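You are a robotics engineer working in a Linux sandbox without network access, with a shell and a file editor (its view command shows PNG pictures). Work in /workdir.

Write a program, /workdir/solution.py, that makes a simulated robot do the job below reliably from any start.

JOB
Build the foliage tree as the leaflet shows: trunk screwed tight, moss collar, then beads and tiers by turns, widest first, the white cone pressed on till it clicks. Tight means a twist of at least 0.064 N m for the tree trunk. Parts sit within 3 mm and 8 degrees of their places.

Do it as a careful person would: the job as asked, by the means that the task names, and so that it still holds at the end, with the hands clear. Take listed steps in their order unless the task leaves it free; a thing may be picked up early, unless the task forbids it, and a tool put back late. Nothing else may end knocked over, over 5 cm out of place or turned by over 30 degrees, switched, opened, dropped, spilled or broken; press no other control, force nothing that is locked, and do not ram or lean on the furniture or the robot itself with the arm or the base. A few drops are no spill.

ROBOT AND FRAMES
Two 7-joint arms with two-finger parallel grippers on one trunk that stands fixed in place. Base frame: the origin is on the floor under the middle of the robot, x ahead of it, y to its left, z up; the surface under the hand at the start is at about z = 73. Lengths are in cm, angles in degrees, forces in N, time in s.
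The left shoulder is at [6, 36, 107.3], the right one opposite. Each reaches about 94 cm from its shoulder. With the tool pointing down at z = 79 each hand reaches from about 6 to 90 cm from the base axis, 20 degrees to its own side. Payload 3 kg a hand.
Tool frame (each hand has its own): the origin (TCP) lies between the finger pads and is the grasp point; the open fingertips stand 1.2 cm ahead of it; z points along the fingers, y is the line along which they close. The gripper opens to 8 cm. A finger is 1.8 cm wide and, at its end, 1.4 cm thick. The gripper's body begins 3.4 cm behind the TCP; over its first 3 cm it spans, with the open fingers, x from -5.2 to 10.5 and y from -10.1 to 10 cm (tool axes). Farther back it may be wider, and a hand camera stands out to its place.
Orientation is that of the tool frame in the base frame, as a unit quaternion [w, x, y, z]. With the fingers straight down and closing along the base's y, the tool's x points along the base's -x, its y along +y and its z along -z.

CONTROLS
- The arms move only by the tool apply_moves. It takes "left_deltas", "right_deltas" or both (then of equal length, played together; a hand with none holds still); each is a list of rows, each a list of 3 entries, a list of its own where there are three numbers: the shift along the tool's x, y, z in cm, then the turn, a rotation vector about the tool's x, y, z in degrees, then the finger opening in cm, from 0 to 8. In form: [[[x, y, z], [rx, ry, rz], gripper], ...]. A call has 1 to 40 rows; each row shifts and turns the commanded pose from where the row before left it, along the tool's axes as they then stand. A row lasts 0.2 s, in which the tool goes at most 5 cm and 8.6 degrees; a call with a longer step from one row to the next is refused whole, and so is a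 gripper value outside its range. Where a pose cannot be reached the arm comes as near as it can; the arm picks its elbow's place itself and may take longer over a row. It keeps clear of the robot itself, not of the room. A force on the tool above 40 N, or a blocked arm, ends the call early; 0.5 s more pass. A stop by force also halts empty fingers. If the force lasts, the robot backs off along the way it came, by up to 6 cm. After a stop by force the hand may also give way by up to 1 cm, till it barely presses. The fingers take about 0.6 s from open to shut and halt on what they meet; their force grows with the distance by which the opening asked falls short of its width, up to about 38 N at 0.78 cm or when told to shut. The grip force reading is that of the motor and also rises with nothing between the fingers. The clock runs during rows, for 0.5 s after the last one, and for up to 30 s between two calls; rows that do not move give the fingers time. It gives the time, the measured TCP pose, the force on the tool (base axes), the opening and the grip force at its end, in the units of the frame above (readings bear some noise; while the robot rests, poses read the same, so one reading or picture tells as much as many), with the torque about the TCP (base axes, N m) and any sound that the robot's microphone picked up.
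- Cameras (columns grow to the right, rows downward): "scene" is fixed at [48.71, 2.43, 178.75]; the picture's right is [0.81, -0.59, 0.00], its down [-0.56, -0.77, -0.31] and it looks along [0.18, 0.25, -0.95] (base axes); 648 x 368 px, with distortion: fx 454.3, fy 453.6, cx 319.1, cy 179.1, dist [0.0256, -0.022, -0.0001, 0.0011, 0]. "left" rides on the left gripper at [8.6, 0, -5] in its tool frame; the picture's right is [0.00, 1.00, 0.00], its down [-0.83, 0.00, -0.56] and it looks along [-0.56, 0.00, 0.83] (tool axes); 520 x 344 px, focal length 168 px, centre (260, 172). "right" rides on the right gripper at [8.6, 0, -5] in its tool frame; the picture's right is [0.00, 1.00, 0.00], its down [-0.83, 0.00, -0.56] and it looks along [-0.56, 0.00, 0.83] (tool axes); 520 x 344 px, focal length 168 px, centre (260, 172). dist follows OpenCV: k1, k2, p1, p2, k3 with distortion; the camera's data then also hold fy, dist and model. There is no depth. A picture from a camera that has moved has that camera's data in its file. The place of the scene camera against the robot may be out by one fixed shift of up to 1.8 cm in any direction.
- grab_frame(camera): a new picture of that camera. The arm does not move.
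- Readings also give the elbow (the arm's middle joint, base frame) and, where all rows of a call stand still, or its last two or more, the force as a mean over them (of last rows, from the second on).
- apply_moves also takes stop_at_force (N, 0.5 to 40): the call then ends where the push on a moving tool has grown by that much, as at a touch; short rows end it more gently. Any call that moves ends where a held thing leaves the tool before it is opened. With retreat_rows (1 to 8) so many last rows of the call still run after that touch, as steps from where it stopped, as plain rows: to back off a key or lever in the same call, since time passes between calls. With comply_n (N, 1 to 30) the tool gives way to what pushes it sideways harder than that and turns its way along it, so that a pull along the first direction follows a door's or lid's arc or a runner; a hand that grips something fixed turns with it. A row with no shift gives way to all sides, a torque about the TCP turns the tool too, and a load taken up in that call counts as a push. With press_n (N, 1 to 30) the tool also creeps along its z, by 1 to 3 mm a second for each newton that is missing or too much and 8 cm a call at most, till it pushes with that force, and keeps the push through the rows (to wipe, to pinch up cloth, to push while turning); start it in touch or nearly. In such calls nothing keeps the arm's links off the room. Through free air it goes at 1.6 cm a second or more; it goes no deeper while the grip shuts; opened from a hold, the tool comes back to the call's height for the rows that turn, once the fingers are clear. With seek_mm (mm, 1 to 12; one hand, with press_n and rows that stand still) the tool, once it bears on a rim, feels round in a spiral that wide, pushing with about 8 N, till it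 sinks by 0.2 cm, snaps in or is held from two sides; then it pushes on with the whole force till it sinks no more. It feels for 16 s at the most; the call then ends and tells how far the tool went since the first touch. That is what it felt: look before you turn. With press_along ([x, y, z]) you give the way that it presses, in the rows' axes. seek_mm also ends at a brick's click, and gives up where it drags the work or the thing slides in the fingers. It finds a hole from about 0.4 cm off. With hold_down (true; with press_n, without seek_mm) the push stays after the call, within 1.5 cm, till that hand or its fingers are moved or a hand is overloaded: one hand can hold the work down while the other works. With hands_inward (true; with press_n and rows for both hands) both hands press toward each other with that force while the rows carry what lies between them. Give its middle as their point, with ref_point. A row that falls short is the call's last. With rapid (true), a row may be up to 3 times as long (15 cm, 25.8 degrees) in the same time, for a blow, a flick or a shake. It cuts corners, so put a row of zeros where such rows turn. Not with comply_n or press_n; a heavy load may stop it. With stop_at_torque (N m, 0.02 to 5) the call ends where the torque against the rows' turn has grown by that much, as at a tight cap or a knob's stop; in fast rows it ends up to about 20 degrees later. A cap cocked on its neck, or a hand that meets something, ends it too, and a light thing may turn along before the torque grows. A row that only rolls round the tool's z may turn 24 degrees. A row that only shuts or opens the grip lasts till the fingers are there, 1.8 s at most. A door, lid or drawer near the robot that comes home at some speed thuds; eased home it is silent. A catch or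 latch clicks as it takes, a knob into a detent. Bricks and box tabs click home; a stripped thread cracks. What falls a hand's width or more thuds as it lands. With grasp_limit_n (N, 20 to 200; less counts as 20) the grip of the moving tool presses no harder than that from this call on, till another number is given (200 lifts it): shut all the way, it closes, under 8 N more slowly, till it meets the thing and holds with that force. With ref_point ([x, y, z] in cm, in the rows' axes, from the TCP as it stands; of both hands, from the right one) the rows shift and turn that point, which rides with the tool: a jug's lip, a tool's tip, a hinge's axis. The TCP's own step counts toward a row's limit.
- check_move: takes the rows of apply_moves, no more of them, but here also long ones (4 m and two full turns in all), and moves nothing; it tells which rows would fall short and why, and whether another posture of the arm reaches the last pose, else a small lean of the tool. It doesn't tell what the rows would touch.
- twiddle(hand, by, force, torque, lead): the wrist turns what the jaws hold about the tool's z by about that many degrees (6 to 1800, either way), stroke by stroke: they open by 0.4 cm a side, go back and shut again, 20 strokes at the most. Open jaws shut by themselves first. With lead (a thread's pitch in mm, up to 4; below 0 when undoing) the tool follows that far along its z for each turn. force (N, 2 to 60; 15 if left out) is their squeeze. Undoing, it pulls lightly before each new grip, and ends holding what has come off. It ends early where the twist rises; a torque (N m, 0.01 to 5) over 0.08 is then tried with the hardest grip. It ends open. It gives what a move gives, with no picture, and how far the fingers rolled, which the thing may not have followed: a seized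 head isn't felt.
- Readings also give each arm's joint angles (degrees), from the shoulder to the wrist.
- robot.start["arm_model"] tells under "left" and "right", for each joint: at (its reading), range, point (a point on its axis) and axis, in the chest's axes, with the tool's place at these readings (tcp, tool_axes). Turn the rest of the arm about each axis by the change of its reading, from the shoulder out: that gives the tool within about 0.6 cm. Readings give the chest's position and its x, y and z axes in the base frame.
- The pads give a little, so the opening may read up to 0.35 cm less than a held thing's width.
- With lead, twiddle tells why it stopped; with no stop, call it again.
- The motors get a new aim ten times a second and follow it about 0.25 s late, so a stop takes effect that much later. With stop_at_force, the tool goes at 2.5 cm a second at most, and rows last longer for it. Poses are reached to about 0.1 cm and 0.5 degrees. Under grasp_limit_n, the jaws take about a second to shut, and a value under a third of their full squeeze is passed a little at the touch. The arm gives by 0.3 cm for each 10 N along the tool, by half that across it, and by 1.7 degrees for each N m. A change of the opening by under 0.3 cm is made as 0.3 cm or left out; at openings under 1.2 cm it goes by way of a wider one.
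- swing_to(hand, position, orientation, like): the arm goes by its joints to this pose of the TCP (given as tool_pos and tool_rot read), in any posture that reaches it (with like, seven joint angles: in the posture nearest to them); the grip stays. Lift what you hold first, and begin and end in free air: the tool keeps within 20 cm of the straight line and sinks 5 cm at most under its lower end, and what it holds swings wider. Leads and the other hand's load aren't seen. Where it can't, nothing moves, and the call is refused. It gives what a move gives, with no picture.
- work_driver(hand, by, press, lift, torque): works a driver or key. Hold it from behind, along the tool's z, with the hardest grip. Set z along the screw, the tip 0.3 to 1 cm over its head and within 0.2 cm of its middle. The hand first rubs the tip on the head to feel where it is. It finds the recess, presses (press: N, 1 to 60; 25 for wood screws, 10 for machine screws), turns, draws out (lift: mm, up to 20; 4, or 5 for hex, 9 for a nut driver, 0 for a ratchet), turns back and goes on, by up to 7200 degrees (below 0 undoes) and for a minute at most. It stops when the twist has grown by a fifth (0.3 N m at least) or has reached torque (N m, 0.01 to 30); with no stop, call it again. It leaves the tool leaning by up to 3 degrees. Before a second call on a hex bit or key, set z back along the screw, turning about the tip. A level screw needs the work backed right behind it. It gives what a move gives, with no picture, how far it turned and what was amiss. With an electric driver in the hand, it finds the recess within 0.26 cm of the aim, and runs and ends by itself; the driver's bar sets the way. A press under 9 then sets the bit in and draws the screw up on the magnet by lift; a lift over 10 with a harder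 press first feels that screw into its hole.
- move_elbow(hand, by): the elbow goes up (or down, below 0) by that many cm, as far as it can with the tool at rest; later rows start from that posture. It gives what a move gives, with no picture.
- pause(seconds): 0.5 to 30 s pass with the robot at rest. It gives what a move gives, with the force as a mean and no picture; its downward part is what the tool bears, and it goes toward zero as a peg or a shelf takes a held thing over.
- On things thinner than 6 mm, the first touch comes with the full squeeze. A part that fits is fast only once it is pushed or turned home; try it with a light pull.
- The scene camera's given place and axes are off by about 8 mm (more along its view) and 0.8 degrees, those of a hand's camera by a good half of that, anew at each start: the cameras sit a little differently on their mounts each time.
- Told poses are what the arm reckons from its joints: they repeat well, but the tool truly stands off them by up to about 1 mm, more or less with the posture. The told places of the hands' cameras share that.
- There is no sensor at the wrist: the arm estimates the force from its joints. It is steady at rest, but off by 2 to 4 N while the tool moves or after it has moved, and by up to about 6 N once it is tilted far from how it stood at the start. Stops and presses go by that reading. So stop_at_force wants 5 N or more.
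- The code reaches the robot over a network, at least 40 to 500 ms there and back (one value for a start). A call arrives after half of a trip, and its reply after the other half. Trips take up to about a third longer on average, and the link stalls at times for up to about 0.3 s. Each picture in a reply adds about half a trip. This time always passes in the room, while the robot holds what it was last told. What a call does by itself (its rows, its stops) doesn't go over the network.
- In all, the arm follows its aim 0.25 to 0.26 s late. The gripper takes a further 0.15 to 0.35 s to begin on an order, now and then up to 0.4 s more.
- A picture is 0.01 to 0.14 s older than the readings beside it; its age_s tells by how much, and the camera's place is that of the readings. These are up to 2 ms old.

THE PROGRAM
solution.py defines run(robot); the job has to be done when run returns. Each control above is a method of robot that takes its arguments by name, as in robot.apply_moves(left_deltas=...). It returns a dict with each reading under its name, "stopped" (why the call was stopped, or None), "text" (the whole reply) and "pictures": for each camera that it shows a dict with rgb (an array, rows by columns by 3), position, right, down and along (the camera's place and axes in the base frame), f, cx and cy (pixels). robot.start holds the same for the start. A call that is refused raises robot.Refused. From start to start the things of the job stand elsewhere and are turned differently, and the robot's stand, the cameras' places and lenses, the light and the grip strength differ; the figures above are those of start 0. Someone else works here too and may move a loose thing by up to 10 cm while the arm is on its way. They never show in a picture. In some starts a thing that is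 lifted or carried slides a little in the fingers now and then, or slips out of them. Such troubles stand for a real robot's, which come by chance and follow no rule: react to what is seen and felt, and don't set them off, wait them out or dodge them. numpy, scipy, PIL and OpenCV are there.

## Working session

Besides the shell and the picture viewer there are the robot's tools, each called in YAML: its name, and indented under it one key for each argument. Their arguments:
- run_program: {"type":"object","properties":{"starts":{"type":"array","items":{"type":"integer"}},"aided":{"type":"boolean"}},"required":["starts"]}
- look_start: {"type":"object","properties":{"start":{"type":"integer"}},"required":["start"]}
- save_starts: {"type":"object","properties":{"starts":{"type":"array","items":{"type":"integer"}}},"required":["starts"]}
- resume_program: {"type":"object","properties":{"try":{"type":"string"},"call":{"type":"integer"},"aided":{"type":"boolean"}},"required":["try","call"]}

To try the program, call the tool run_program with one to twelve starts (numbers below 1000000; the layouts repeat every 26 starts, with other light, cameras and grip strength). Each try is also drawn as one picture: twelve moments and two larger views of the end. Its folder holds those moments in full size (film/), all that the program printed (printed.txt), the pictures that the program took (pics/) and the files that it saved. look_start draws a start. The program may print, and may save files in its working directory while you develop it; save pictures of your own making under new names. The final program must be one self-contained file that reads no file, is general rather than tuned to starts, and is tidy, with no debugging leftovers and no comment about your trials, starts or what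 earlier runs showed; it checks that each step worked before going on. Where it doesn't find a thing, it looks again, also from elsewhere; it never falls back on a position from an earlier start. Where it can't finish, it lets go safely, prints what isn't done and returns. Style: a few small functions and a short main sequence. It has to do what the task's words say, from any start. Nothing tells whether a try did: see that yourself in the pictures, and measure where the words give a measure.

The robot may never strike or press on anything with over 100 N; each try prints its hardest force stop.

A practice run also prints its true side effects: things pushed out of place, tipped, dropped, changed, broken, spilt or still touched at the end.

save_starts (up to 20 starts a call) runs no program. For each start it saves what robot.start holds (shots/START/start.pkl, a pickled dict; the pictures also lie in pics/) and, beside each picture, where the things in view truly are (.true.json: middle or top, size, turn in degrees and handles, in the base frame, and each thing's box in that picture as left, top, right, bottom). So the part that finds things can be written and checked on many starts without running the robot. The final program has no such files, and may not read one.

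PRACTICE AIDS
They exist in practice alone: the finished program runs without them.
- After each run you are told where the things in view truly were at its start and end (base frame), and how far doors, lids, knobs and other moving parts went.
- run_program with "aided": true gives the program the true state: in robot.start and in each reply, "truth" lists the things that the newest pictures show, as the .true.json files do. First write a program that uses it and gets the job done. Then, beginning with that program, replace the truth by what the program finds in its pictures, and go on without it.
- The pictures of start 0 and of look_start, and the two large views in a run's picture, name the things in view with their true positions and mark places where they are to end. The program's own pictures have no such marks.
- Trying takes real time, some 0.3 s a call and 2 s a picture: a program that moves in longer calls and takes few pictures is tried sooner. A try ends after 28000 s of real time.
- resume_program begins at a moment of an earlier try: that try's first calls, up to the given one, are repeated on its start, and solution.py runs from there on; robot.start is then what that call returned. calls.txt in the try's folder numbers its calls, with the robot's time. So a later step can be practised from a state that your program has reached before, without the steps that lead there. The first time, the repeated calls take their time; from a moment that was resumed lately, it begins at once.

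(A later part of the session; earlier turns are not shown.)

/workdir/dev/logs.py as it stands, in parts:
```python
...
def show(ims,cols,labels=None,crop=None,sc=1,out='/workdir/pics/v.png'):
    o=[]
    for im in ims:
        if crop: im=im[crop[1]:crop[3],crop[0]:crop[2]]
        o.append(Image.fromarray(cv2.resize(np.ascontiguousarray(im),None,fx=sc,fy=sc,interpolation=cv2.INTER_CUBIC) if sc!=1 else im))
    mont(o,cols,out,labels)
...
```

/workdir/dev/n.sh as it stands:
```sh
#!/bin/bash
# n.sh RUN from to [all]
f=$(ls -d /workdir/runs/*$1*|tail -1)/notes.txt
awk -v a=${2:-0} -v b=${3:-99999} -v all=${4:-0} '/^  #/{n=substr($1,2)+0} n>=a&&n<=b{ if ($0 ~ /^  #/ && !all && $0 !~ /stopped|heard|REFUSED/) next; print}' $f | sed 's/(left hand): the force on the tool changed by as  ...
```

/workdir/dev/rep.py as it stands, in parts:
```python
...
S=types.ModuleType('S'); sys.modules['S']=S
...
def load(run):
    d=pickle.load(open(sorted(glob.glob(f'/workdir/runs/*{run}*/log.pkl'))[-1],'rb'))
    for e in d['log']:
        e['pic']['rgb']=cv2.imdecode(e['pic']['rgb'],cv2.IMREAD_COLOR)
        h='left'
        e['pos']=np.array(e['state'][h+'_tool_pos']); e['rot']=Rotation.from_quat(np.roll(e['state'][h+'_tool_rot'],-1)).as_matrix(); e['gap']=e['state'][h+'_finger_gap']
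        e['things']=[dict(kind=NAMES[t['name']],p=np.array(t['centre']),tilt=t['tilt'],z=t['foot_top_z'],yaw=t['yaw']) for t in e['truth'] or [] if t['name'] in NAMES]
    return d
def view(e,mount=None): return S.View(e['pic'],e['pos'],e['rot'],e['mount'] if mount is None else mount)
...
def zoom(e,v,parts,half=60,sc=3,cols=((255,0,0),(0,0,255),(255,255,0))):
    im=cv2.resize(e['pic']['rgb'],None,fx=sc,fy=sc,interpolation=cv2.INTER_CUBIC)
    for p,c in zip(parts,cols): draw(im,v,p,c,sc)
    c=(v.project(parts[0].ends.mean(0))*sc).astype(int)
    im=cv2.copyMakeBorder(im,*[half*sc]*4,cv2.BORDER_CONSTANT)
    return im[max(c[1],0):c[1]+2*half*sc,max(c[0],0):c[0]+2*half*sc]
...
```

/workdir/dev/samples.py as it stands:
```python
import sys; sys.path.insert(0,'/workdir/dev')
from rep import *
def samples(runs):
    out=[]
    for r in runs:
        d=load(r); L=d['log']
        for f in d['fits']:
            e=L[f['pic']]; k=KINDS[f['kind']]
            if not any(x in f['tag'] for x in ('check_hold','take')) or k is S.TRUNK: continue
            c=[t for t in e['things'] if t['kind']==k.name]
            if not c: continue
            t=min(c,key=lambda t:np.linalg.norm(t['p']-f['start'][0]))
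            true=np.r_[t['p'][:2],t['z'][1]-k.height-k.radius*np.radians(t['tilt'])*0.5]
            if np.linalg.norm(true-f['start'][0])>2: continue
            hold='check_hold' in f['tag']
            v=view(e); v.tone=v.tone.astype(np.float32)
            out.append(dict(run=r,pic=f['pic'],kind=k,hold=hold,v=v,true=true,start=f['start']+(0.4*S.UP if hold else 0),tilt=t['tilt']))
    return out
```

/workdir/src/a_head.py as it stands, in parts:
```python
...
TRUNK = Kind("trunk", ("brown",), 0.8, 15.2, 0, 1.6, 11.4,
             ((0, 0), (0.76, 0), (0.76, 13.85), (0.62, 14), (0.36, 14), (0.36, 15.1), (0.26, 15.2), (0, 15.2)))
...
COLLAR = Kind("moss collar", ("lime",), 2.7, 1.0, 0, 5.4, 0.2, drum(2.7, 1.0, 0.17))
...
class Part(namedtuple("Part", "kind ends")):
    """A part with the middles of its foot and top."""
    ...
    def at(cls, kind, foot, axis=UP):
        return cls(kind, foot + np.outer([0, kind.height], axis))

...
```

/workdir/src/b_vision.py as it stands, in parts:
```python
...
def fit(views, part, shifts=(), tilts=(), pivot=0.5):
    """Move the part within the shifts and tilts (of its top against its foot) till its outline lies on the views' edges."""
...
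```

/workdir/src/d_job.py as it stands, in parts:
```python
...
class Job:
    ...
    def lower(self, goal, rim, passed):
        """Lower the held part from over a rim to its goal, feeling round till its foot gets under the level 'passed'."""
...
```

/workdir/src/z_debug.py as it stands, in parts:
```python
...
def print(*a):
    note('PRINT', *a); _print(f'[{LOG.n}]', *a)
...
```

```bash
cd /workdir; W=200 dev/n.sh 015_start101 598 625 1 | grep -v "pause\|survey/look"; cat runs/015*/notes.txt | grep "^FIT mount_part " | sed 's/FIT mount_part //; s/foot \[[^]]*\]//; s/axis \[[^]]*\]//' | awk '{ if ($1=="trunk") t=t" "$4; else print }  END {print "trunk through ring:" t}' | sort | cut -c1-100; cat runs/015*/notes.txt | grep "sight_tree trunk" | awk '{printf "%s ", $6}'; echo;  grep -c "mount_part/lower.*stopped" runs/015*/notes.txt
```

```text
SURVEY done=8 pic115 widest ti(67.9,27.8):0.66 narrow ti(79.4,42.6):0.50 narrowest(69.4,50.1):0.62 bead(65.6,-2.4):0.72 bead(65.4,-8.7):0.72 white con(84.6,34.8):0.52
FIT examine bead pic115 score 0.68 foot [65.62 -2.4  74.09] moved [ 0.01 -0.   -0.07] axis [0. 0. 1.] err [ 0.12 -0.  ] top -0.01 tilt 0
CHOOSE bead [65.62 -2.4  74.15] -> [67.69 27.52 89.25] room 4.7 z [ 0.02  0.17 -0.98] q [ 39.  35.  -6.  74.  -6.  77. -60.]
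  #600 1275s swing take [65.62, -2.41, 103.21] gap 7.99 F [3.1, 4.6, 1.3] q [40, 35, -7, 74, -5, 77, -60] 
  #601 1285s apply take [65.62, -2.46, 80.08] gap 7.99 F [2.3, 1.9, 2.0] q [39, 51, -6, 81, -5, 53, -58] 
FIT take bead pic116 score 0.69 foot [65.54 -2.36 74.15] moved [-0.09  0.05  0.  ] axis [0. 0. 1.] err [0.04 0.04] top 0.05 tilt 0
  #604 1289s apply take [65.54, -2.39, 76.9] gap 4.18 F [1.8, 2.7, 2.4] q [39, 55, -6, 80, -5, 51, -57] 
  #606 1292s apply take [65.53, -2.36, 75.7] gap 4.18 F [1.4, 2.2, 1.0] q [39, 56, -6, 79, -5, 50, -57] 
  #607 1294s apply take [65.54, -2.36, 75.71] gap 2.48 F [1.5, 2.1, 1.0] q [39, 56, -6, 79, -5, 50, -57] 
  #608 1296s apply mount_part/carry [65.48, -2.23, 103.15] gap 0.0 F [2.6, 1.1, 1.3] q [40, 34, -7, 75, -5, 76, -60] heard: thud | stopped in row 8 (left hand): the held thing left the tool; the comma
PRINT Setback: stopped in row 8 (left hand): the held thing left the tool; the commanded pose is now the measured one
  #609 1298s apply recover/release [65.49, -2.25, 103.16] gap 4.0 F [2.5, 0.9, 1.5] q [40, 34, -7, 75, -5, 76, -60] 
  #610 1299s apply recover/release [65.49, -2.25, 103.16] gap 4.0 F [2.4, 0.9, 1.5] q [40, 34, -7, 75, -5, 76, -60] 
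SURVEY done=8 pic119 widest ti(67.9,28.1):0.66 narrow ti(79.6,42.3):0.49 narrowest(69.4,50.1):0.59 bead(65.4,-8.7):0.74 bead(65.6,-1.9):0.69 white con(84.6,34.8):0.54
FIT examine bead pic119 score 0.67 foot [65.66 -2.05 74.11] moved [ 0.05 -0.14 -0.05] axis [0. 0. 1.] err [ 0.06 -0.05] top 0.01 tilt 0
CHOOSE bead [65.66 -2.05 74.15] -> [67.69 27.52 89.25] room 4.9 z [ 0.02  0.17 -0.98] q [ 39.  34.  -6.  74.  -6.  76. -60.]
  #620 1314s swing take [65.64, -2.02, 103.12] gap 4.0 F [2.4, 4.8, 0.5] q [39, 34, -6, 75, -6, 76, -60] 
  #621 1324s apply take [65.58, -2.05, 80.17] gap 7.99 F [2.6, 1.7, 1.5] q [39, 51, -6, 81, -6, 53, -58] 
FIT take bead pic120 score 0.70 foot [65.57 -2.   74.15] moved [-0.09  0.05  0.  ] axis [0. 0. 1.] err [-0.03 -0.  ] top 0.05 tilt 0
  #624 1327s apply take [65.59, -2.03, 76.92] gap 4.21 F [2.1, 0.0, 2.1] q [38, 54, -5, 81, -6, 50, -57] 
bead pic104 score 0.87  moved [ 0.   0.  -0.2]  err [-0.01  0.03] top -0.05 tilt 0
bead pic105 score 0.87  moved [ 0.    0.   -0.05]  err [ 0.02 -0.03] top 0.08 tilt 0
bead pic109 score 0.86  moved [0.   0.   0.04]  err [-0.08  0.06] top 0.19 tilt 0
bead pic121 score 0.88  moved [ 0.    0.   -0.26]  err [-0.17 -0.03] top -0.13 tilt 0
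bead pic124 score 0.85  moved [0.   0.   0.08]  err [-0.04  0.  ] top 0.23 tilt 0
bead pic125 score 0.87  moved [ 0.    0.   -0.21]  err [-0.15 -0.08] top -0.06 tilt 0
bead pic140 score 0.83  moved [ 0.    0.   -0.12]  err [-0.19  0.16] top 0.03 tilt 0
bead pic53 score 0.87  moved [0.   0.   0.35]  err [-0.   -0.06] top 0.39 tilt 0
bead pic57 score 0.84  moved [0.   0.   0.05]  err [-0.08  0.01] top 0.10 tilt 0
bead pic72 score 0.82  moved [ 0.    0.   -0.15]  err [-0.03  0.01] top -0.10 tilt 0
bead pic73 score 0.86  moved [0.   0.   0.18]  err [0.1  0.01] top 0.22 tilt 0
bead pic73 score 0.87  moved [0.   0.   0.35]  err [-0.01 -0.07] top 0.40 tilt 0
bead pic88 score 0.86  moved [ 0.    0.   -0.09]  err [0.   0.02] top -0.04 tilt 0
bead pic89 score 0.90  moved [ 0.    0.   -0.16]  err [-0.09 -0.04] top -0.03 tilt 0
bead pic93 score 0.90  moved [0.   0.   0.07]  err [-0.1  -0.03] top 0.22 tilt 0
middle tier pic101 score 0.74  moved [0.   0.   0.31]  err [-0.06 -0.03] top 0.46 tilt 0
middle tier pic112 score 0.75  moved [0.   0.   0.18]  err [-0.01  0.02] top 0.33 tilt 0
middle tier pic97 score 0.76  moved [0.   0.   0.28]  err [ 0.05 -0.03] top 0.41 tilt 0
moss collar pic45 score 0.73  moved [ 0.    0.   -0.08]  err [-0.01  0.05] top -0.05 tilt 0
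moss collar pic49 score 0.73  moved [ 0.    0.   -0.05]  err [-0.08  0.01] top 0.00 tilt 0
moss collar pic64 score 0.71  moved [ 0.   0.  -0.4]  err [-0.06  0.09] top -0.35 tilt 0
narrow tier pic113 score 0.76  moved [0.   0.   0.18]  err [-0.01 -0.04] top 0.32 tilt 0
narrow tier pic117 score 0.76  moved [0.   0.   0.27]  err [-0.06 -0.03] top 0.42 tilt 0
narrow tier pic132 score 0.78  moved [0.   0.   0.33]  err [0.09 0.02] top 0.48 tilt 0
narrowest tier pic129 score 0.92  moved [ 0.    0.   -0.11]  err [-0.08 -0.  ] top 0.03 tilt 0
narrowest tier pic133 score 0.92  moved [0.   0.   0.05]  err [-0.13  0.04] top 0.20 tilt 0
narrowest tier pic148 score 0.93  moved [ 0.    0.   -0.08]  err [-0.13  0.12] top 0.07 tilt 0
trunk through ring: 0.68 0.47 0.47 0.50 0.66 0.48 0.51 0.57 0.62 0.45 0.58 0.70 0.50 0.56 0.59 0.76 
white cone pic145 score 0.42  moved [ 0.    0.   -0.86]  err [-0.03  0.44] top -1.10 tilt 2
white cone pic154 score 0.51  moved [ 0.   0.  -0.4]  err [-0.18  0.4 ] top -0.66 tilt 1
white cone pic185 score 0.48  moved [ 0.    0.   -0.49]  err [-0.23  0.42] top -0.73 tilt 1
wide tier pic81 score 0.71  moved [0.   0.   0.35]  err [ 0.04 -0.03] top 0.38 tilt 0
wide tier pic85 score 0.69  moved [0.   0.   0.77]  err [-0.12  0.01] top 0.83 tilt 0
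wide tier pic96 score 0.70  moved [0.   0.   0.46]  err [-0.01  0.02] top 0.51 tilt 0
widest tier pic65 score 0.71  moved [0.   0.   0.13]  err [-0.02  0.05] top 0.16 tilt 0
widest tier pic65 score 0.71  moved [0.   0.   0.58]  err [-0.13 -0.07] top 0.63 tilt 0
widest tier pic80 score 0.71  moved [0.   0.   0.32]  err [-0.01  0.02] top 0.37 tilt 0
0.72 0.79 0.79 0.78 0.80 0.78 0.85 0.86 0.82 0.81 0.86 0.62 0.61 0.50 0.69 0.68 0.81 0.79 0.80 0.82 0.81 0.87 0.86 0.82 0.81 0.84 0.60 0.62 0.49 0.68 0.80 0.79 0.80 0.79 0.79 0.84 0.83 0.81 0.80 0.85 0.65 0.62 0.48 
runs/015_start101/notes.txt:114
runs/015_start104/notes.txt:0
runs/015_start105/notes.txt:39
runs/015_start106/notes.txt:36
```

```bash
cd /workdir/dev; cat > t5.py <<'E'
from samples import *
ims=[]
for r in ('014_start101','014_start104','015_start101','015_start104','015_start105','015_start106'):
    d=load(r); L=d['log']
    for f in [f for f in d['fits'] if 'stand_trunk/check_hold' in f['tag']][:1]:
        e=L[f['pic']]; v=view(e); t=[t for t in e['things'] if t['kind']=='trunk'][0]
        out=[]
        for top in (14,5,2.5,1.5):
            k=S.TRUNK._replace(profile=((0,0),(0.66,0),(0.76,0.1),(0.76,top)))
            q,sc=S.fit([v],S.Part(k,f['start']),(),S.LEVEL,pivot=.83); out.append(f'{(q.foot-t["p"])[:2]} {sc:.2f}')
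        print(r,t['tilt'],*out)
        ims.append(zoom(e,v,[S.Part.at(S.COLLAR._replace(profile=((0,0),(.01,0),(.01,.01),(0,0.01))),q.foot-[0,0,.5]),q],half=30,sc=8))
show(ims,3)
E
python t5.py; cat > t6.py <<'E'
from samples import *
D=samples(['014_start101','014_start104','015_start101','015_start105','015_start106'])
def ev(name,sel,mk,crease=False):
    for hold in (False,True):
        E=[]
        for s in D:
            if not sel(s['kind']) or s['hold']!=hold: continue
            k=mk(s['kind']); v=s['v']; side=np.cross(S.UP,v.rot[:,1]); 
            old=S.TIERS; S.TIERS=old+((k,) if crease else ())
            p=S.Part(k,s['start']-0.5*S.UP) if hold else S.Part.at(k,s['true']+[0.1,0.1,0])
            q,sc=S.fit([v],p,[0.8*S.UP] if hold else 0.8*S.LEVEL); S.TIERS=old
            e=q.foot-s['true']; E.append([e@side,e@v.rot[:,1],e[2],sc])
        E=np.array(E); print(f'{name:30s}', 'hold' if hold else 'take',len(E),'mean',E.mean(0),'sd',E.std(0),'max',np.abs(E[:,:3]).max(0),'min',E[:,3].min().round(2))
T=lambda k:'tier' in k.name
for r,l in ((.86,1.3),(.86,1.38),(.85,1.45)):
    ev(f'hole {r} {l}',T,lambda k:k._replace(profile=((1.4,l),(r,l),(r,.4))),True)
C=lambda k:'cone' in k.name
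ev('cone',C,lambda k:k)
for R,h in ((1.0,1.3),(1.0,.8)):
    ev(f'cap {R} {h}',C,lambda k:k._replace(profile=((0,0),(R-.1,0),(R,.1),(R,h))))
for P in (((0,0),(.9,0),(1,.1),(1,1.3),(1,2),(1.15,2.8),(.8,3.8),(0,4.2)),((0,0),(.9,0),(1,.1),(1,2.4),(1.1,3.2),(.7,4),(0,4.2)),((0,0),(.9,0),(1,.1),(1,3.3),(.6,4.1),(0,4.2))):
    ev('cone2',C,lambda k:k._replace(profile=P))
ev('bead',lambda k:k is S.BEAD,lambda k:k)
ev('collar',lambda k:k is S.COLLAR,lambda k:k)
E
python t6.py
```

```text
014_start101 0 [-0.11 -0.02] 0.72 [-0.11 -0.04] 0.80 [-0.1  -0.03] 0.79 [-0.1  -0.04] 0.77
014_start104 0 [-0.18 -0.05] 0.68 [-0.15 -0.05] 0.73 [-0.1  -0.05] 0.72 [-0.07 -0.05] 0.71
015_start101 0 [-0.02  0.02] 0.72 [-0.02 -0.  ] 0.80 [0.01 0.01] 0.79 [ 0.04 -0.01] 0.78
015_start104 0 [-1.12 -0.27] 0.69 [-0.2 -0.1] 0.73 [-0.13 -0.08] 0.72 [-0.11 -0.09] 0.72
015_start105 0 [-0.12  0.07] 0.74 [-0.12  0.03] 0.84 [-0.1   0.05] 0.84 [-0.08  0.04] 0.83
015_start106 0 [-0.02  0.04] 0.79 [-0.01  0.04] 0.85 [0.02 0.05] 0.83 [0.02 0.07] 0.82
hole 0.86 1.3                  take 16 mean [-0.08  0.    0.    0.8 ] sd [0.06 0.04 0.   0.04] max [0.18 0.06 0.  ] min 0.74
hole 0.86 1.3                  hold 15 mean [-0.04 -0.01 -0.08  0.67] sd [0.09 0.05 0.1  0.03] max [0.19 0.08 0.32] min 0.6
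hole 0.86 1.38                 take 16 mean [-0.04  0.01  0.    0.8 ] sd [0.06 0.04 0.   0.05] max [0.13 0.06 0.  ] min 0.74
hole 0.86 1.38                 hold 15 mean [-0.04 -0.01 -0.16  0.67] sd [0.09 0.05 0.1  0.03] max [0.19 0.08 0.4 ] min 0.6
hole 0.85 1.45                 take 16 mean [-0.01  0.01  0.    0.8 ] sd [0.06 0.04 0.   0.04] max [0.09 0.06 0.  ] min 0.74
hole 0.85 1.45                 hold 15 mean [-0.04 -0.01 -0.23  0.66] sd [0.09 0.05 0.1  0.03] max [0.19 0.08 0.47] min 0.6
cone                           take 17 mean [-0.14  0.01  0.    0.58] sd [0.04 0.03 0.   0.02] max [0.22 0.08 0.  ] min 0.54
cone                           hold 12 mean [-0.08  0.   -0.    0.51] sd [0.08 0.03 0.13 0.04] max [0.18 0.05 0.21] min 0.4
cap 1.0 1.3                    take 17 mean [-0.17  0.    0.    0.74] sd [0.24 0.04 0.   0.04] max [0.76 0.08 0.  ] min 0.67
cap 1.0 1.3                    hold 12 mean [-0.08  0.   -0.65  0.78] sd [0.08 0.03 0.48 0.1 ] max [0.18 0.05 1.58] min 0.64
cap 1.0 0.8                    take 17 mean [-0.16 -0.    0.    0.76] sd [0.24 0.05 0.   0.03] max [0.72 0.1  0.  ] min 0.71
cap 1.0 0.8                    hold 12 mean [-0.08  0.   -0.53  0.79] sd [0.08 0.03 0.32 0.11] max [0.18 0.05 1.34] min 0.63
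cone2                          take 17 mean [-0.06  0.01  0.    0.62] sd [0.08 0.04 0.   0.02] max [0.17 0.1  0.  ] min 0.59
cone2                          hold 12 mean [-0.08  0.   -0.24  0.57] sd [0.08 0.03 0.2  0.04] max [0.18 0.05 0.62] min 0.54
cone2                          take 17 mean [-0.05  0.01  0.    0.62] sd [0.05 0.03 0.   0.02] max [0.16 0.09 0.  ] min 0.59
cone2                          hold 12 mean [-0.08  0.   -0.21  0.57] sd [0.08 0.03 0.15 0.05] max [0.18 0.05 0.5 ] min 0.47
cone2                          take 17 mean [-0.08  0.01  0.    0.66] sd [0.05 0.03 0.   0.02] max [0.18 0.11 0.  ] min 0.64
cone2                          hold 12 mean [-0.08  0.   -0.1   0.55] sd [0.08 0.03 0.11 0.04] max [0.18 0.05 0.36] min 0.49
bead                           take 52 mean [-0.04 -0.    0.    0.66] sd [0.05 0.05 0.   0.05] max [0.17 0.12 0.  ] min 0.55
bead                           hold 16 mean [-0.06 -0.02 -0.02  0.79] sd [0.11 0.05 0.11 0.05] max [0.25 0.09 0.29] min 0.69
collar                         take 6 mean [-0.04 -0.01  0.    0.92] sd [0.04 0.03 0.   0.02] max [0.13 0.06 0.  ] min 0.89
collar                         hold 5 mean [ 0.06 -0.05  0.01  0.73] sd [0.15 0.03 0.11 0.09] max [0.36 0.09 0.19] min 0.55
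```

View /workdir/pics/v.png

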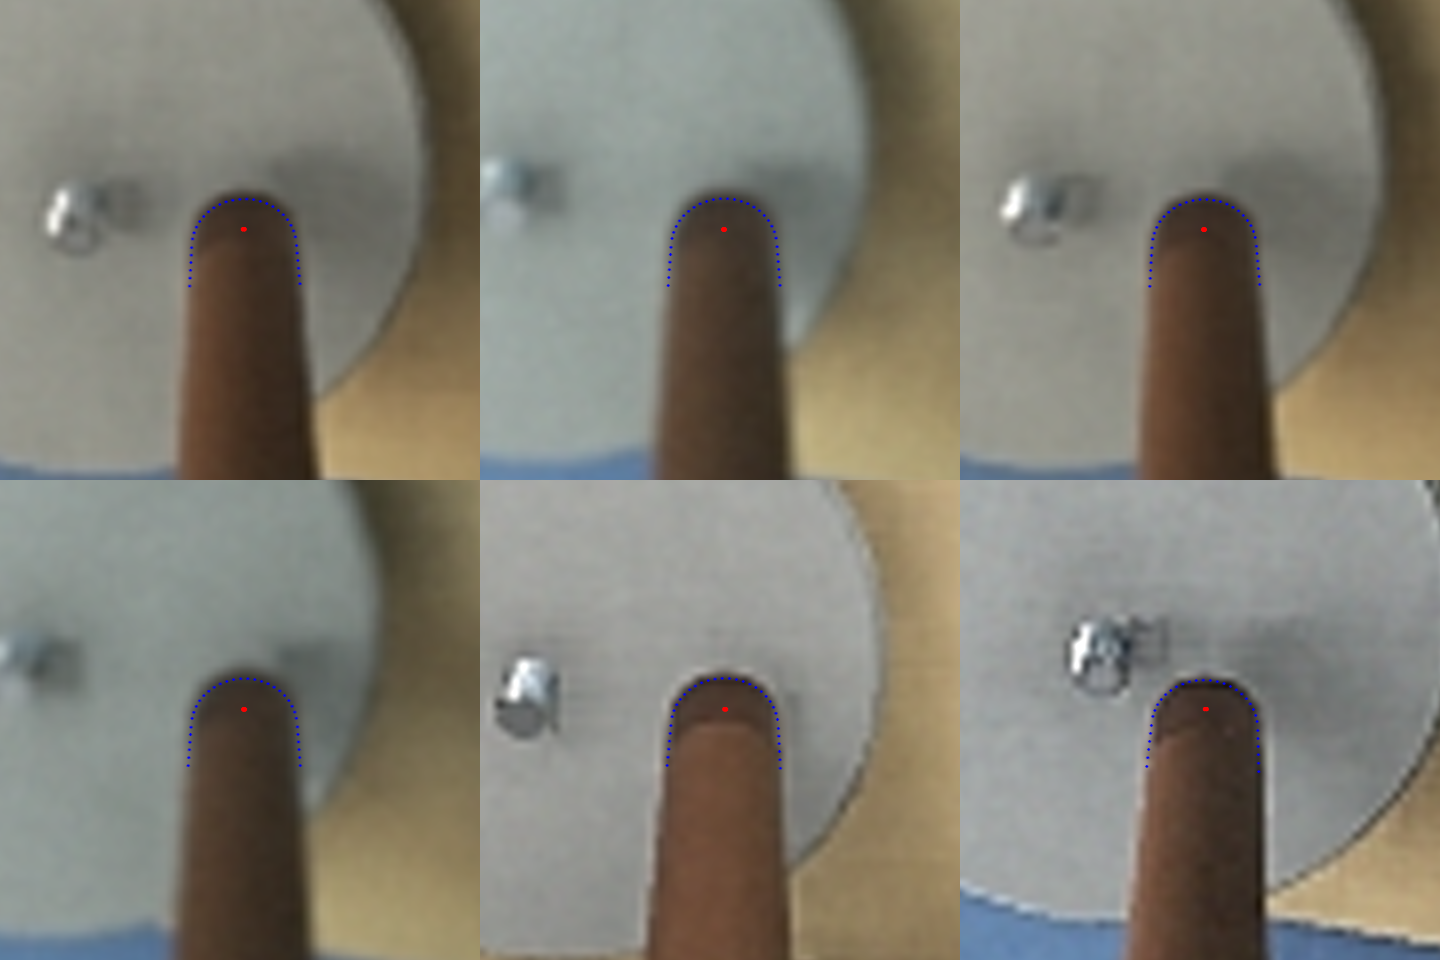

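```bash
cd /workdir; ls; ls src dev runs; cat build.sh; wc -l src/*; cat src/a_head.py src/b_vision.py
```

```text
build.sh
dev
pics
runs
shots
solution.py
src
start0
dev:
aided.py
c1.py
c2.py
c3.py
c4.py
c5.py
c6.py
c7.py
c8.py
collect.py
debug.py
e1.py
e2.py
e3.py
e4.py
e5.py
e6.py
kin.py
lib0.py
logs.py
mont.py
motion.py
mounts.pkl
n.sh
ov.py
ov2.py
plan0.py
plan1.py
rep.py
samples.py
t1.py
t2.py
t3.py
t4.py
t5.py
t6.py
v1.py
vis0.py
vis1.py
vis2.py

runs:
002_start1
004_start1
005_start1
006_start1
007_start4
008_start1
009_start1
010_start101
010_start102
010_start103
011_start101
011_start102
011_start103
011_start104
011_start105
011_start106
011_start107
011_start108
011_start109
011_start110
011_start111
011_start112
012_start101
013_start101
013_start104
014_start101
014_start104
015_start101
015_start104
015_start105
015_start106

src:
a_head.py
b_vision.py
c_motion.py
d_job.py
z_debug.py
#!/bin/bash
cd /workdir; cat src/[a-d]_*.py $1 $2 > solution.py; python -m py_compile solution.py; rm -rf __pycache__; wc -l solution.py
   83 src/a_head.py
  135 src/b_vision.py
  148 src/c_motion.py
  425 src/d_job.py
   86 src/z_debug.py
  877 total
"""Builds the foliage tree with the left arm, guided by that hand's camera. Lengths in cm, angles in degrees."""
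from collections import namedtuple

import cv2
import numpy as np
from scipy.optimize import least_squares
from scipy.spatial.transform import Rotation
from scipy.stats import qmc

UP = np.array([0.0, 0.0, 1.0])
LEVEL = np.eye(3)[:2]


class Setback(Exception):
    """A step that went wrong; a fresh look at the board may mend it."""


def require(condition, complaint):
    if not condition:
        raise Setback(complaint)


def unit(vector):
    return vector / np.linalg.norm(vector)


def bearing(vector):
    return np.degrees(np.arctan2(vector[1], vector[0]))


def apart(a, b):
    """Distance seen from above."""
    return np.linalg.norm(a[..., :2] - b[..., :2], axis=-1)


# ------------------------------------------------------------------------------------------------------------ the kit

# All parts are round. rest: how high the foot (of a tier, its hub's) stands over the board; width: between the
# fingers; tips: the fingertips' level over the foot; profile: (radius, level) along the part's surface.
Kind = namedtuple("Kind", "name colours radius height rest width tips profile")


def drum(radius, height, bevel):
    return (0, 0), (radius - bevel, 0), (radius, bevel), (radius, height - bevel), (radius - bevel, height), (0, height)


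def tier(name, colour, radius, rest):
    return Kind(name + " tier", (colour,), radius, 1.4, rest, 3.0, 0.8, ((1.4, 1.33), (0.9, 1.33), (0.9, 0.4)))


BASE = Kind("base", ("grey", "lime", "brown"), 5.6, 4.0, 0, 11.2, 0, ((0, 0), (4.45, 0), (5.7, 3.5), (5.4, 4), (0, 4)))
TRUNK = Kind("trunk", ("brown",), 0.8, 15.2, 0, 1.6, 11.4,
             ((0, 0), (0.76, 0), (0.76, 13.85), (0.62, 14), (0.36, 14), (0.36, 15.1), (0.26, 15.2), (0, 15.2)))
TIP = TRUNK._replace(profile=((0.76, 11.5),) + TRUNK.profile[2:])
COLLAR = Kind("moss collar", ("lime",), 2.7, 1.0, 0, 5.4, 0.2, drum(2.7, 1.0, 0.17))
BEAD = Kind("bead", ("brown",), 1.3, 1.2, 0, 2.6, 0.2, drum(1.3, 1.2, 0.17))
TIERS = (tier("widest", "green", 7.5, 0.9), tier("wide", "teal", 6.4, 0.3), tier("middle", "green", 5.3, 0.9),
         tier("narrow", "teal", 4.3, 0.3), tier("narrowest", "green", 3.3, 0.8))
CROWN = TIERS[0]._replace(colours=("green", "teal", "brown"))
CONE = Kind("white cone", ("gold",), 1.05, 4.2, 0, 2.1, 0.2,
            ((0, 0), (0.95, 0), (1.05, 0.1), (1.05, 1.35), (0.5, 1.4), (0.9, 2), (1.05, 2.6), (0.7, 3.7), (0, 4.2)))
ORDER = (TRUNK, COLLAR) + tuple(kind for each in TIERS for kind in (BEAD, each)) + (CONE,)
BOARD_TOP, HOLDER, STUD, SHOULDER = 74.1, 3.0, 1.4, 14.0  # first guess at the board's level; heights of the rest


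class Part(namedtuple("Part", "kind ends")):
    """A part with the middles of its foot and top."""

    foot = property(lambda self: self.ends[0])
    axis = property(lambda self: unit(self.ends[1] - self.ends[0]))
    stands = property(lambda self: self.axis[2] > 0.7)

    @classmethod
    def at(cls, kind, foot, axis=UP):
        return cls(kind, foot + np.outer([0, kind.height], axis))

    def columns(self):
        """Upright cylinders (x, y, radius, top) that cover it."""
        if self.stands:
            return [(*self.foot[:2], self.kind.radius, self.ends[1, 2])]
        return [(x, y, self.kind.radius, z + self.kind.radius) for x, y, z in np.linspace(*self.ends, 8)]


# ------------------------------------------------------------------------------------------------------------- vision

# Tones (see View) less that of the board's wood.
COLOURS = {"wood": (0, 0, 0.02), "shade": (0.06, 0.05, -0.3), "table": (1.05, 0.49, -0.16), "lime": (1, -0.4, -0.03),
           "green": (0.8, 0, -0.32), "teal": (1.5, 0.2, -0.12), "grey": (0.36, 0.22, -0.08),
           "brown": (-0.35, 0, -0.42), "gold": (-0.45, -0.5, -0.26)}
WOOD = np.array([-0.36, -0.28, 2.58])
PITCH = 0.25
SCATTER = np.r_[np.zeros((1, 6)), 2 * qmc.Halton(6, scramble=False).random(1200) - 1]


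class View:
    """A picture of the hand camera, as tones (greenness, blueness, brightness), with the tool pose it was taken at."""

    def __init__(self, picture, pos, rot, mount):
        red, green, blue = np.log(cv2.GaussianBlur(picture["rgb"].astype(np.float32), (0, 0), 0.6) + 12).T
        self.tone = np.ascontiguousarray(np.array([3 * (green - red), blue - green, green / 2]).T)
        self.focal, self.centre = picture["f"], np.array([picture["cx"], picture["cy"]]) - 0.5
        self.pos, self.rot = pos, rot
        self.remount(mount)
        self.open = np.ones(self.tone.shape[:2], np.float32)
        self.open[int(self.project(pos + rot @ [1.3, 0, 1.6])[1]):] = 0  # the fingers

    def remount(self, mount):
        """Set the camera's place and turn (a rotation vector) in the tool frame."""
        self.eye, self.axes = self.pos + self.rot @ mount[:3], self.rot @ Rotation.from_rotvec(mount[3:]).as_matrix()

    def project(self, points):
        seen = (points - self.eye) @ self.axes
        return (self.focal * seen[..., :2] / seen[..., 2:].clip(0.1) + self.centre).astype(np.float32)

    def read(self, image, points):
        return cv2.remap(image, self.project(points), None, cv2.INTER_LINEAR)

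    def hide(self, x, y, radius, top, floor):
        turn = np.linspace(0, 2 * np.pi, 16)
        rims = [np.c_[x + radius * np.cos(turn), y + radius * np.sin(turn), np.full(16, z)] for z in (floor, top)]
        cv2.fillConvexPoly(self.open, cv2.convexHull(self.project(np.concatenate(rims)).astype(np.int32)), 0)

    def name_colours(self, wood):
        self.colour = np.argmin([np.sum((self.tone - wood - tone) ** 2, 2) for tone in COLOURS.values()], 0)

    def shows(self, colours):
        return np.isin(self.colour, [list(COLOURS).index(name) for name in colours]) * self.open


def chart(middle, reach, level):
    """A level grid of points."""
    x, y = np.meshgrid(*(np.arange(m - r, m + r, PITCH) for m, r in zip(middle[:2], reach)))
    return np.dstack([x, y, np.full_like(x, level)])


def likeness(views, kind, grid, span=0.0, heading=0.0):
    """For each grid point: the share of the kind's colours on a disc (drawn out by span), less that around it."""
    radius = max(0.92 * kind.radius, 0.8)
    x, y = (chart((0, 0), [span + radius + 2] * 2, 0)[1:, 1:, :2] @ attitude(heading, 0)[:2, :2]).T
    out = np.hypot((np.abs(x) - span).clip(0), y).T - radius
    seen = sum(view.read(view.open, grid) for view in views)
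    share = sum(view.read(view.shows(kind.colours), grid) for view in views) / np.maximum(seen, min(2, len(views)))
    inside, around = out < 0, (out > 0.3) & (out < 1.6)
    return cv2.filter2D(share, -1, inside / inside.sum() - around / around.sum())


def strokes(part, eye):
    """The part's outline as seen from eye, in short strokes: offsets from its axis, levels (0 to 1) and weights."""
    height = (eye - part.foot) @ part.axis
    out = eye - part.foot - height * part.axis
    profile, along = np.array(part.kind.profile, float), np.linspace(0, 1, 7)
    rise = np.diff(profile, axis=0)
    # A band of the surface faces the eye where swing * cos(angle) + lift > 0.
    swing, lift = rise[:, 1] * np.linalg.norm(out), -rise[:, 0] * (height - profile[:-1, 1]) - rise[:, 1] * profile[:-1, 0]
    lines, weights = [], []
    for i, (radius, level) in enumerate(profile[:-1]):
        for angle in (np.arange(8 if i else 0)[:, None] + along) * np.pi / 4:
            before, after = swing[i - 1:i + 1, None] * np.cos(angle[1:] - np.pi / 48) + lift[i - 1:i + 1, None] > 0
            lines.append(np.broadcast_arrays(radius, level, angle))
            weights.append(((before | after) if part.kind in TIERS else (before ^ after)) * radius * np.pi / 4)
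        pieces = int(1 + np.hypot(*rise[i]) / 2) if swing[i] > abs(lift[i]) else 0
        for share in (np.arange(pieces)[:, None] + along) / max(pieces, 1):
            for side in (-1, 1):
                lines.append([*(profile[i] + share[:, None] * rise[i]).T, np.full(7, side * np.arccos(-lift[i] / swing[i]))])
                weights.append(np.full(6, np.hypot(*rise[i]) / pieces))
    shown = np.sum(weights, 1) > 0
    radius, level, angle = np.array(lines)[shown].transpose(1, 0, 2)[..., None]
    offsets = radius * (np.cos(angle) * unit(out) + np.sin(angle) * np.cross(part.axis, unit(out)))
    return offsets, level / part.kind.height, np.array(weights)[shown] / np.sum(weights)


def contrast(view, part, tries, gap):
    """How strongly the tone changes across the outline, with the part's ends at each of the tries."""
    offsets, levels, weights = strokes(part, view.eye)
    run = np.diff(view.project(part.foot + levels * (part.ends[1] - part.foot) + offsets), axis=1).reshape(-1, 2)
    across = np.float32(gap * run[:, ::-1] * [1, -1] / (np.linalg.norm(run, axis=1, keepdims=True) + 1e-6))
    offsets, levels = ((a[:, 1:] + a[:, :-1]).reshape(-1, a.shape[2]) / 2 for a in (offsets, levels))
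    pixels = view.project(tries[:, :1] + levels * (tries[:, 1:] - tries[:, :1]) + offsets)
    one, other = (cv2.remap(view.tone, pixels + side * across, None, cv2.INTER_LINEAR, borderMode=cv2.BORDER_REPLICATE)
                  for side in (1, -1))
    step = (one - other).reshape(len(tries), *weights.shape, 3)
    step *= weights[..., None] / np.sqrt(np.linalg.norm(step, axis=3, keepdims=True) + 1e-3)
    return np.linalg.norm(step.sum(2), axis=2).sum(1)


def fit(views, part, shifts=(), tilts=(), pivot=0.5):
    """Move the part within the shifts and tilts (of its top against its foot) till its outline lies on the views' edges."""
    ways = np.array([np.outer([1, 1], way) for way in shifts] + [np.outer([-pivot, 1 - pivot], way) for way in tilts])
    for spread, gap, count in ((1, 2.2, 300 * len(ways)), (0.3, 1.5, 400), (0.1, 1.5, 200), (0.03, 1.5, 200)):
        tries = part.ends + spread * np.tensordot(SCATTER[:count, :len(ways)], ways, 1)
        score = np.mean([contrast(view, part, tries, gap) for view in views], 0)
        part = Part(part.kind, tries[score.argmax()])
    return part, score.max()


def solve_mount(views, target, mount):
    """The camera's true mount, from views of one part whose level is known, and how far the views disagree."""
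    told = mount
    for reach in (1.2, 0.3, 0.15):
        seen = []
        for view in views:
            found, score = fit([view], target, [*(reach * LEVEL), reach / 2 * unit(view.eye - target.foot)])
            require(score > 0.4, f"the {target.kind.name} has gone from its place")
            seen.append((found.ends.mean(0) - view.eye) @ view.axes)

        def misfit(guess):
            for view in views:
                view.remount(guess[:6])
            due = np.array([(np.r_[guess[6:], target.ends[:, 2].mean()] - view.eye) @ view.axes for view in views])
            range_due, range_seen = (np.linalg.norm(points, axis=1, keepdims=True) for points in (due, seen))
            return np.r_[np.ravel(due / range_due - seen / range_seen) / 0.002, np.log(range_due / range_seen)[:, 0] / 0.01,
                         (guess[:6] - told) / np.repeat([0.5, 0.008], 3)]

        best = least_squares(misfit, np.r_[mount, target.foot[:2]], loss="soft_l1").x
        mount, target, worst = best[:6], Part.at(target.kind, np.r_[best[6:], target.foot[2]]), np.abs(misfit(best)).max()
    return mount, worst
```

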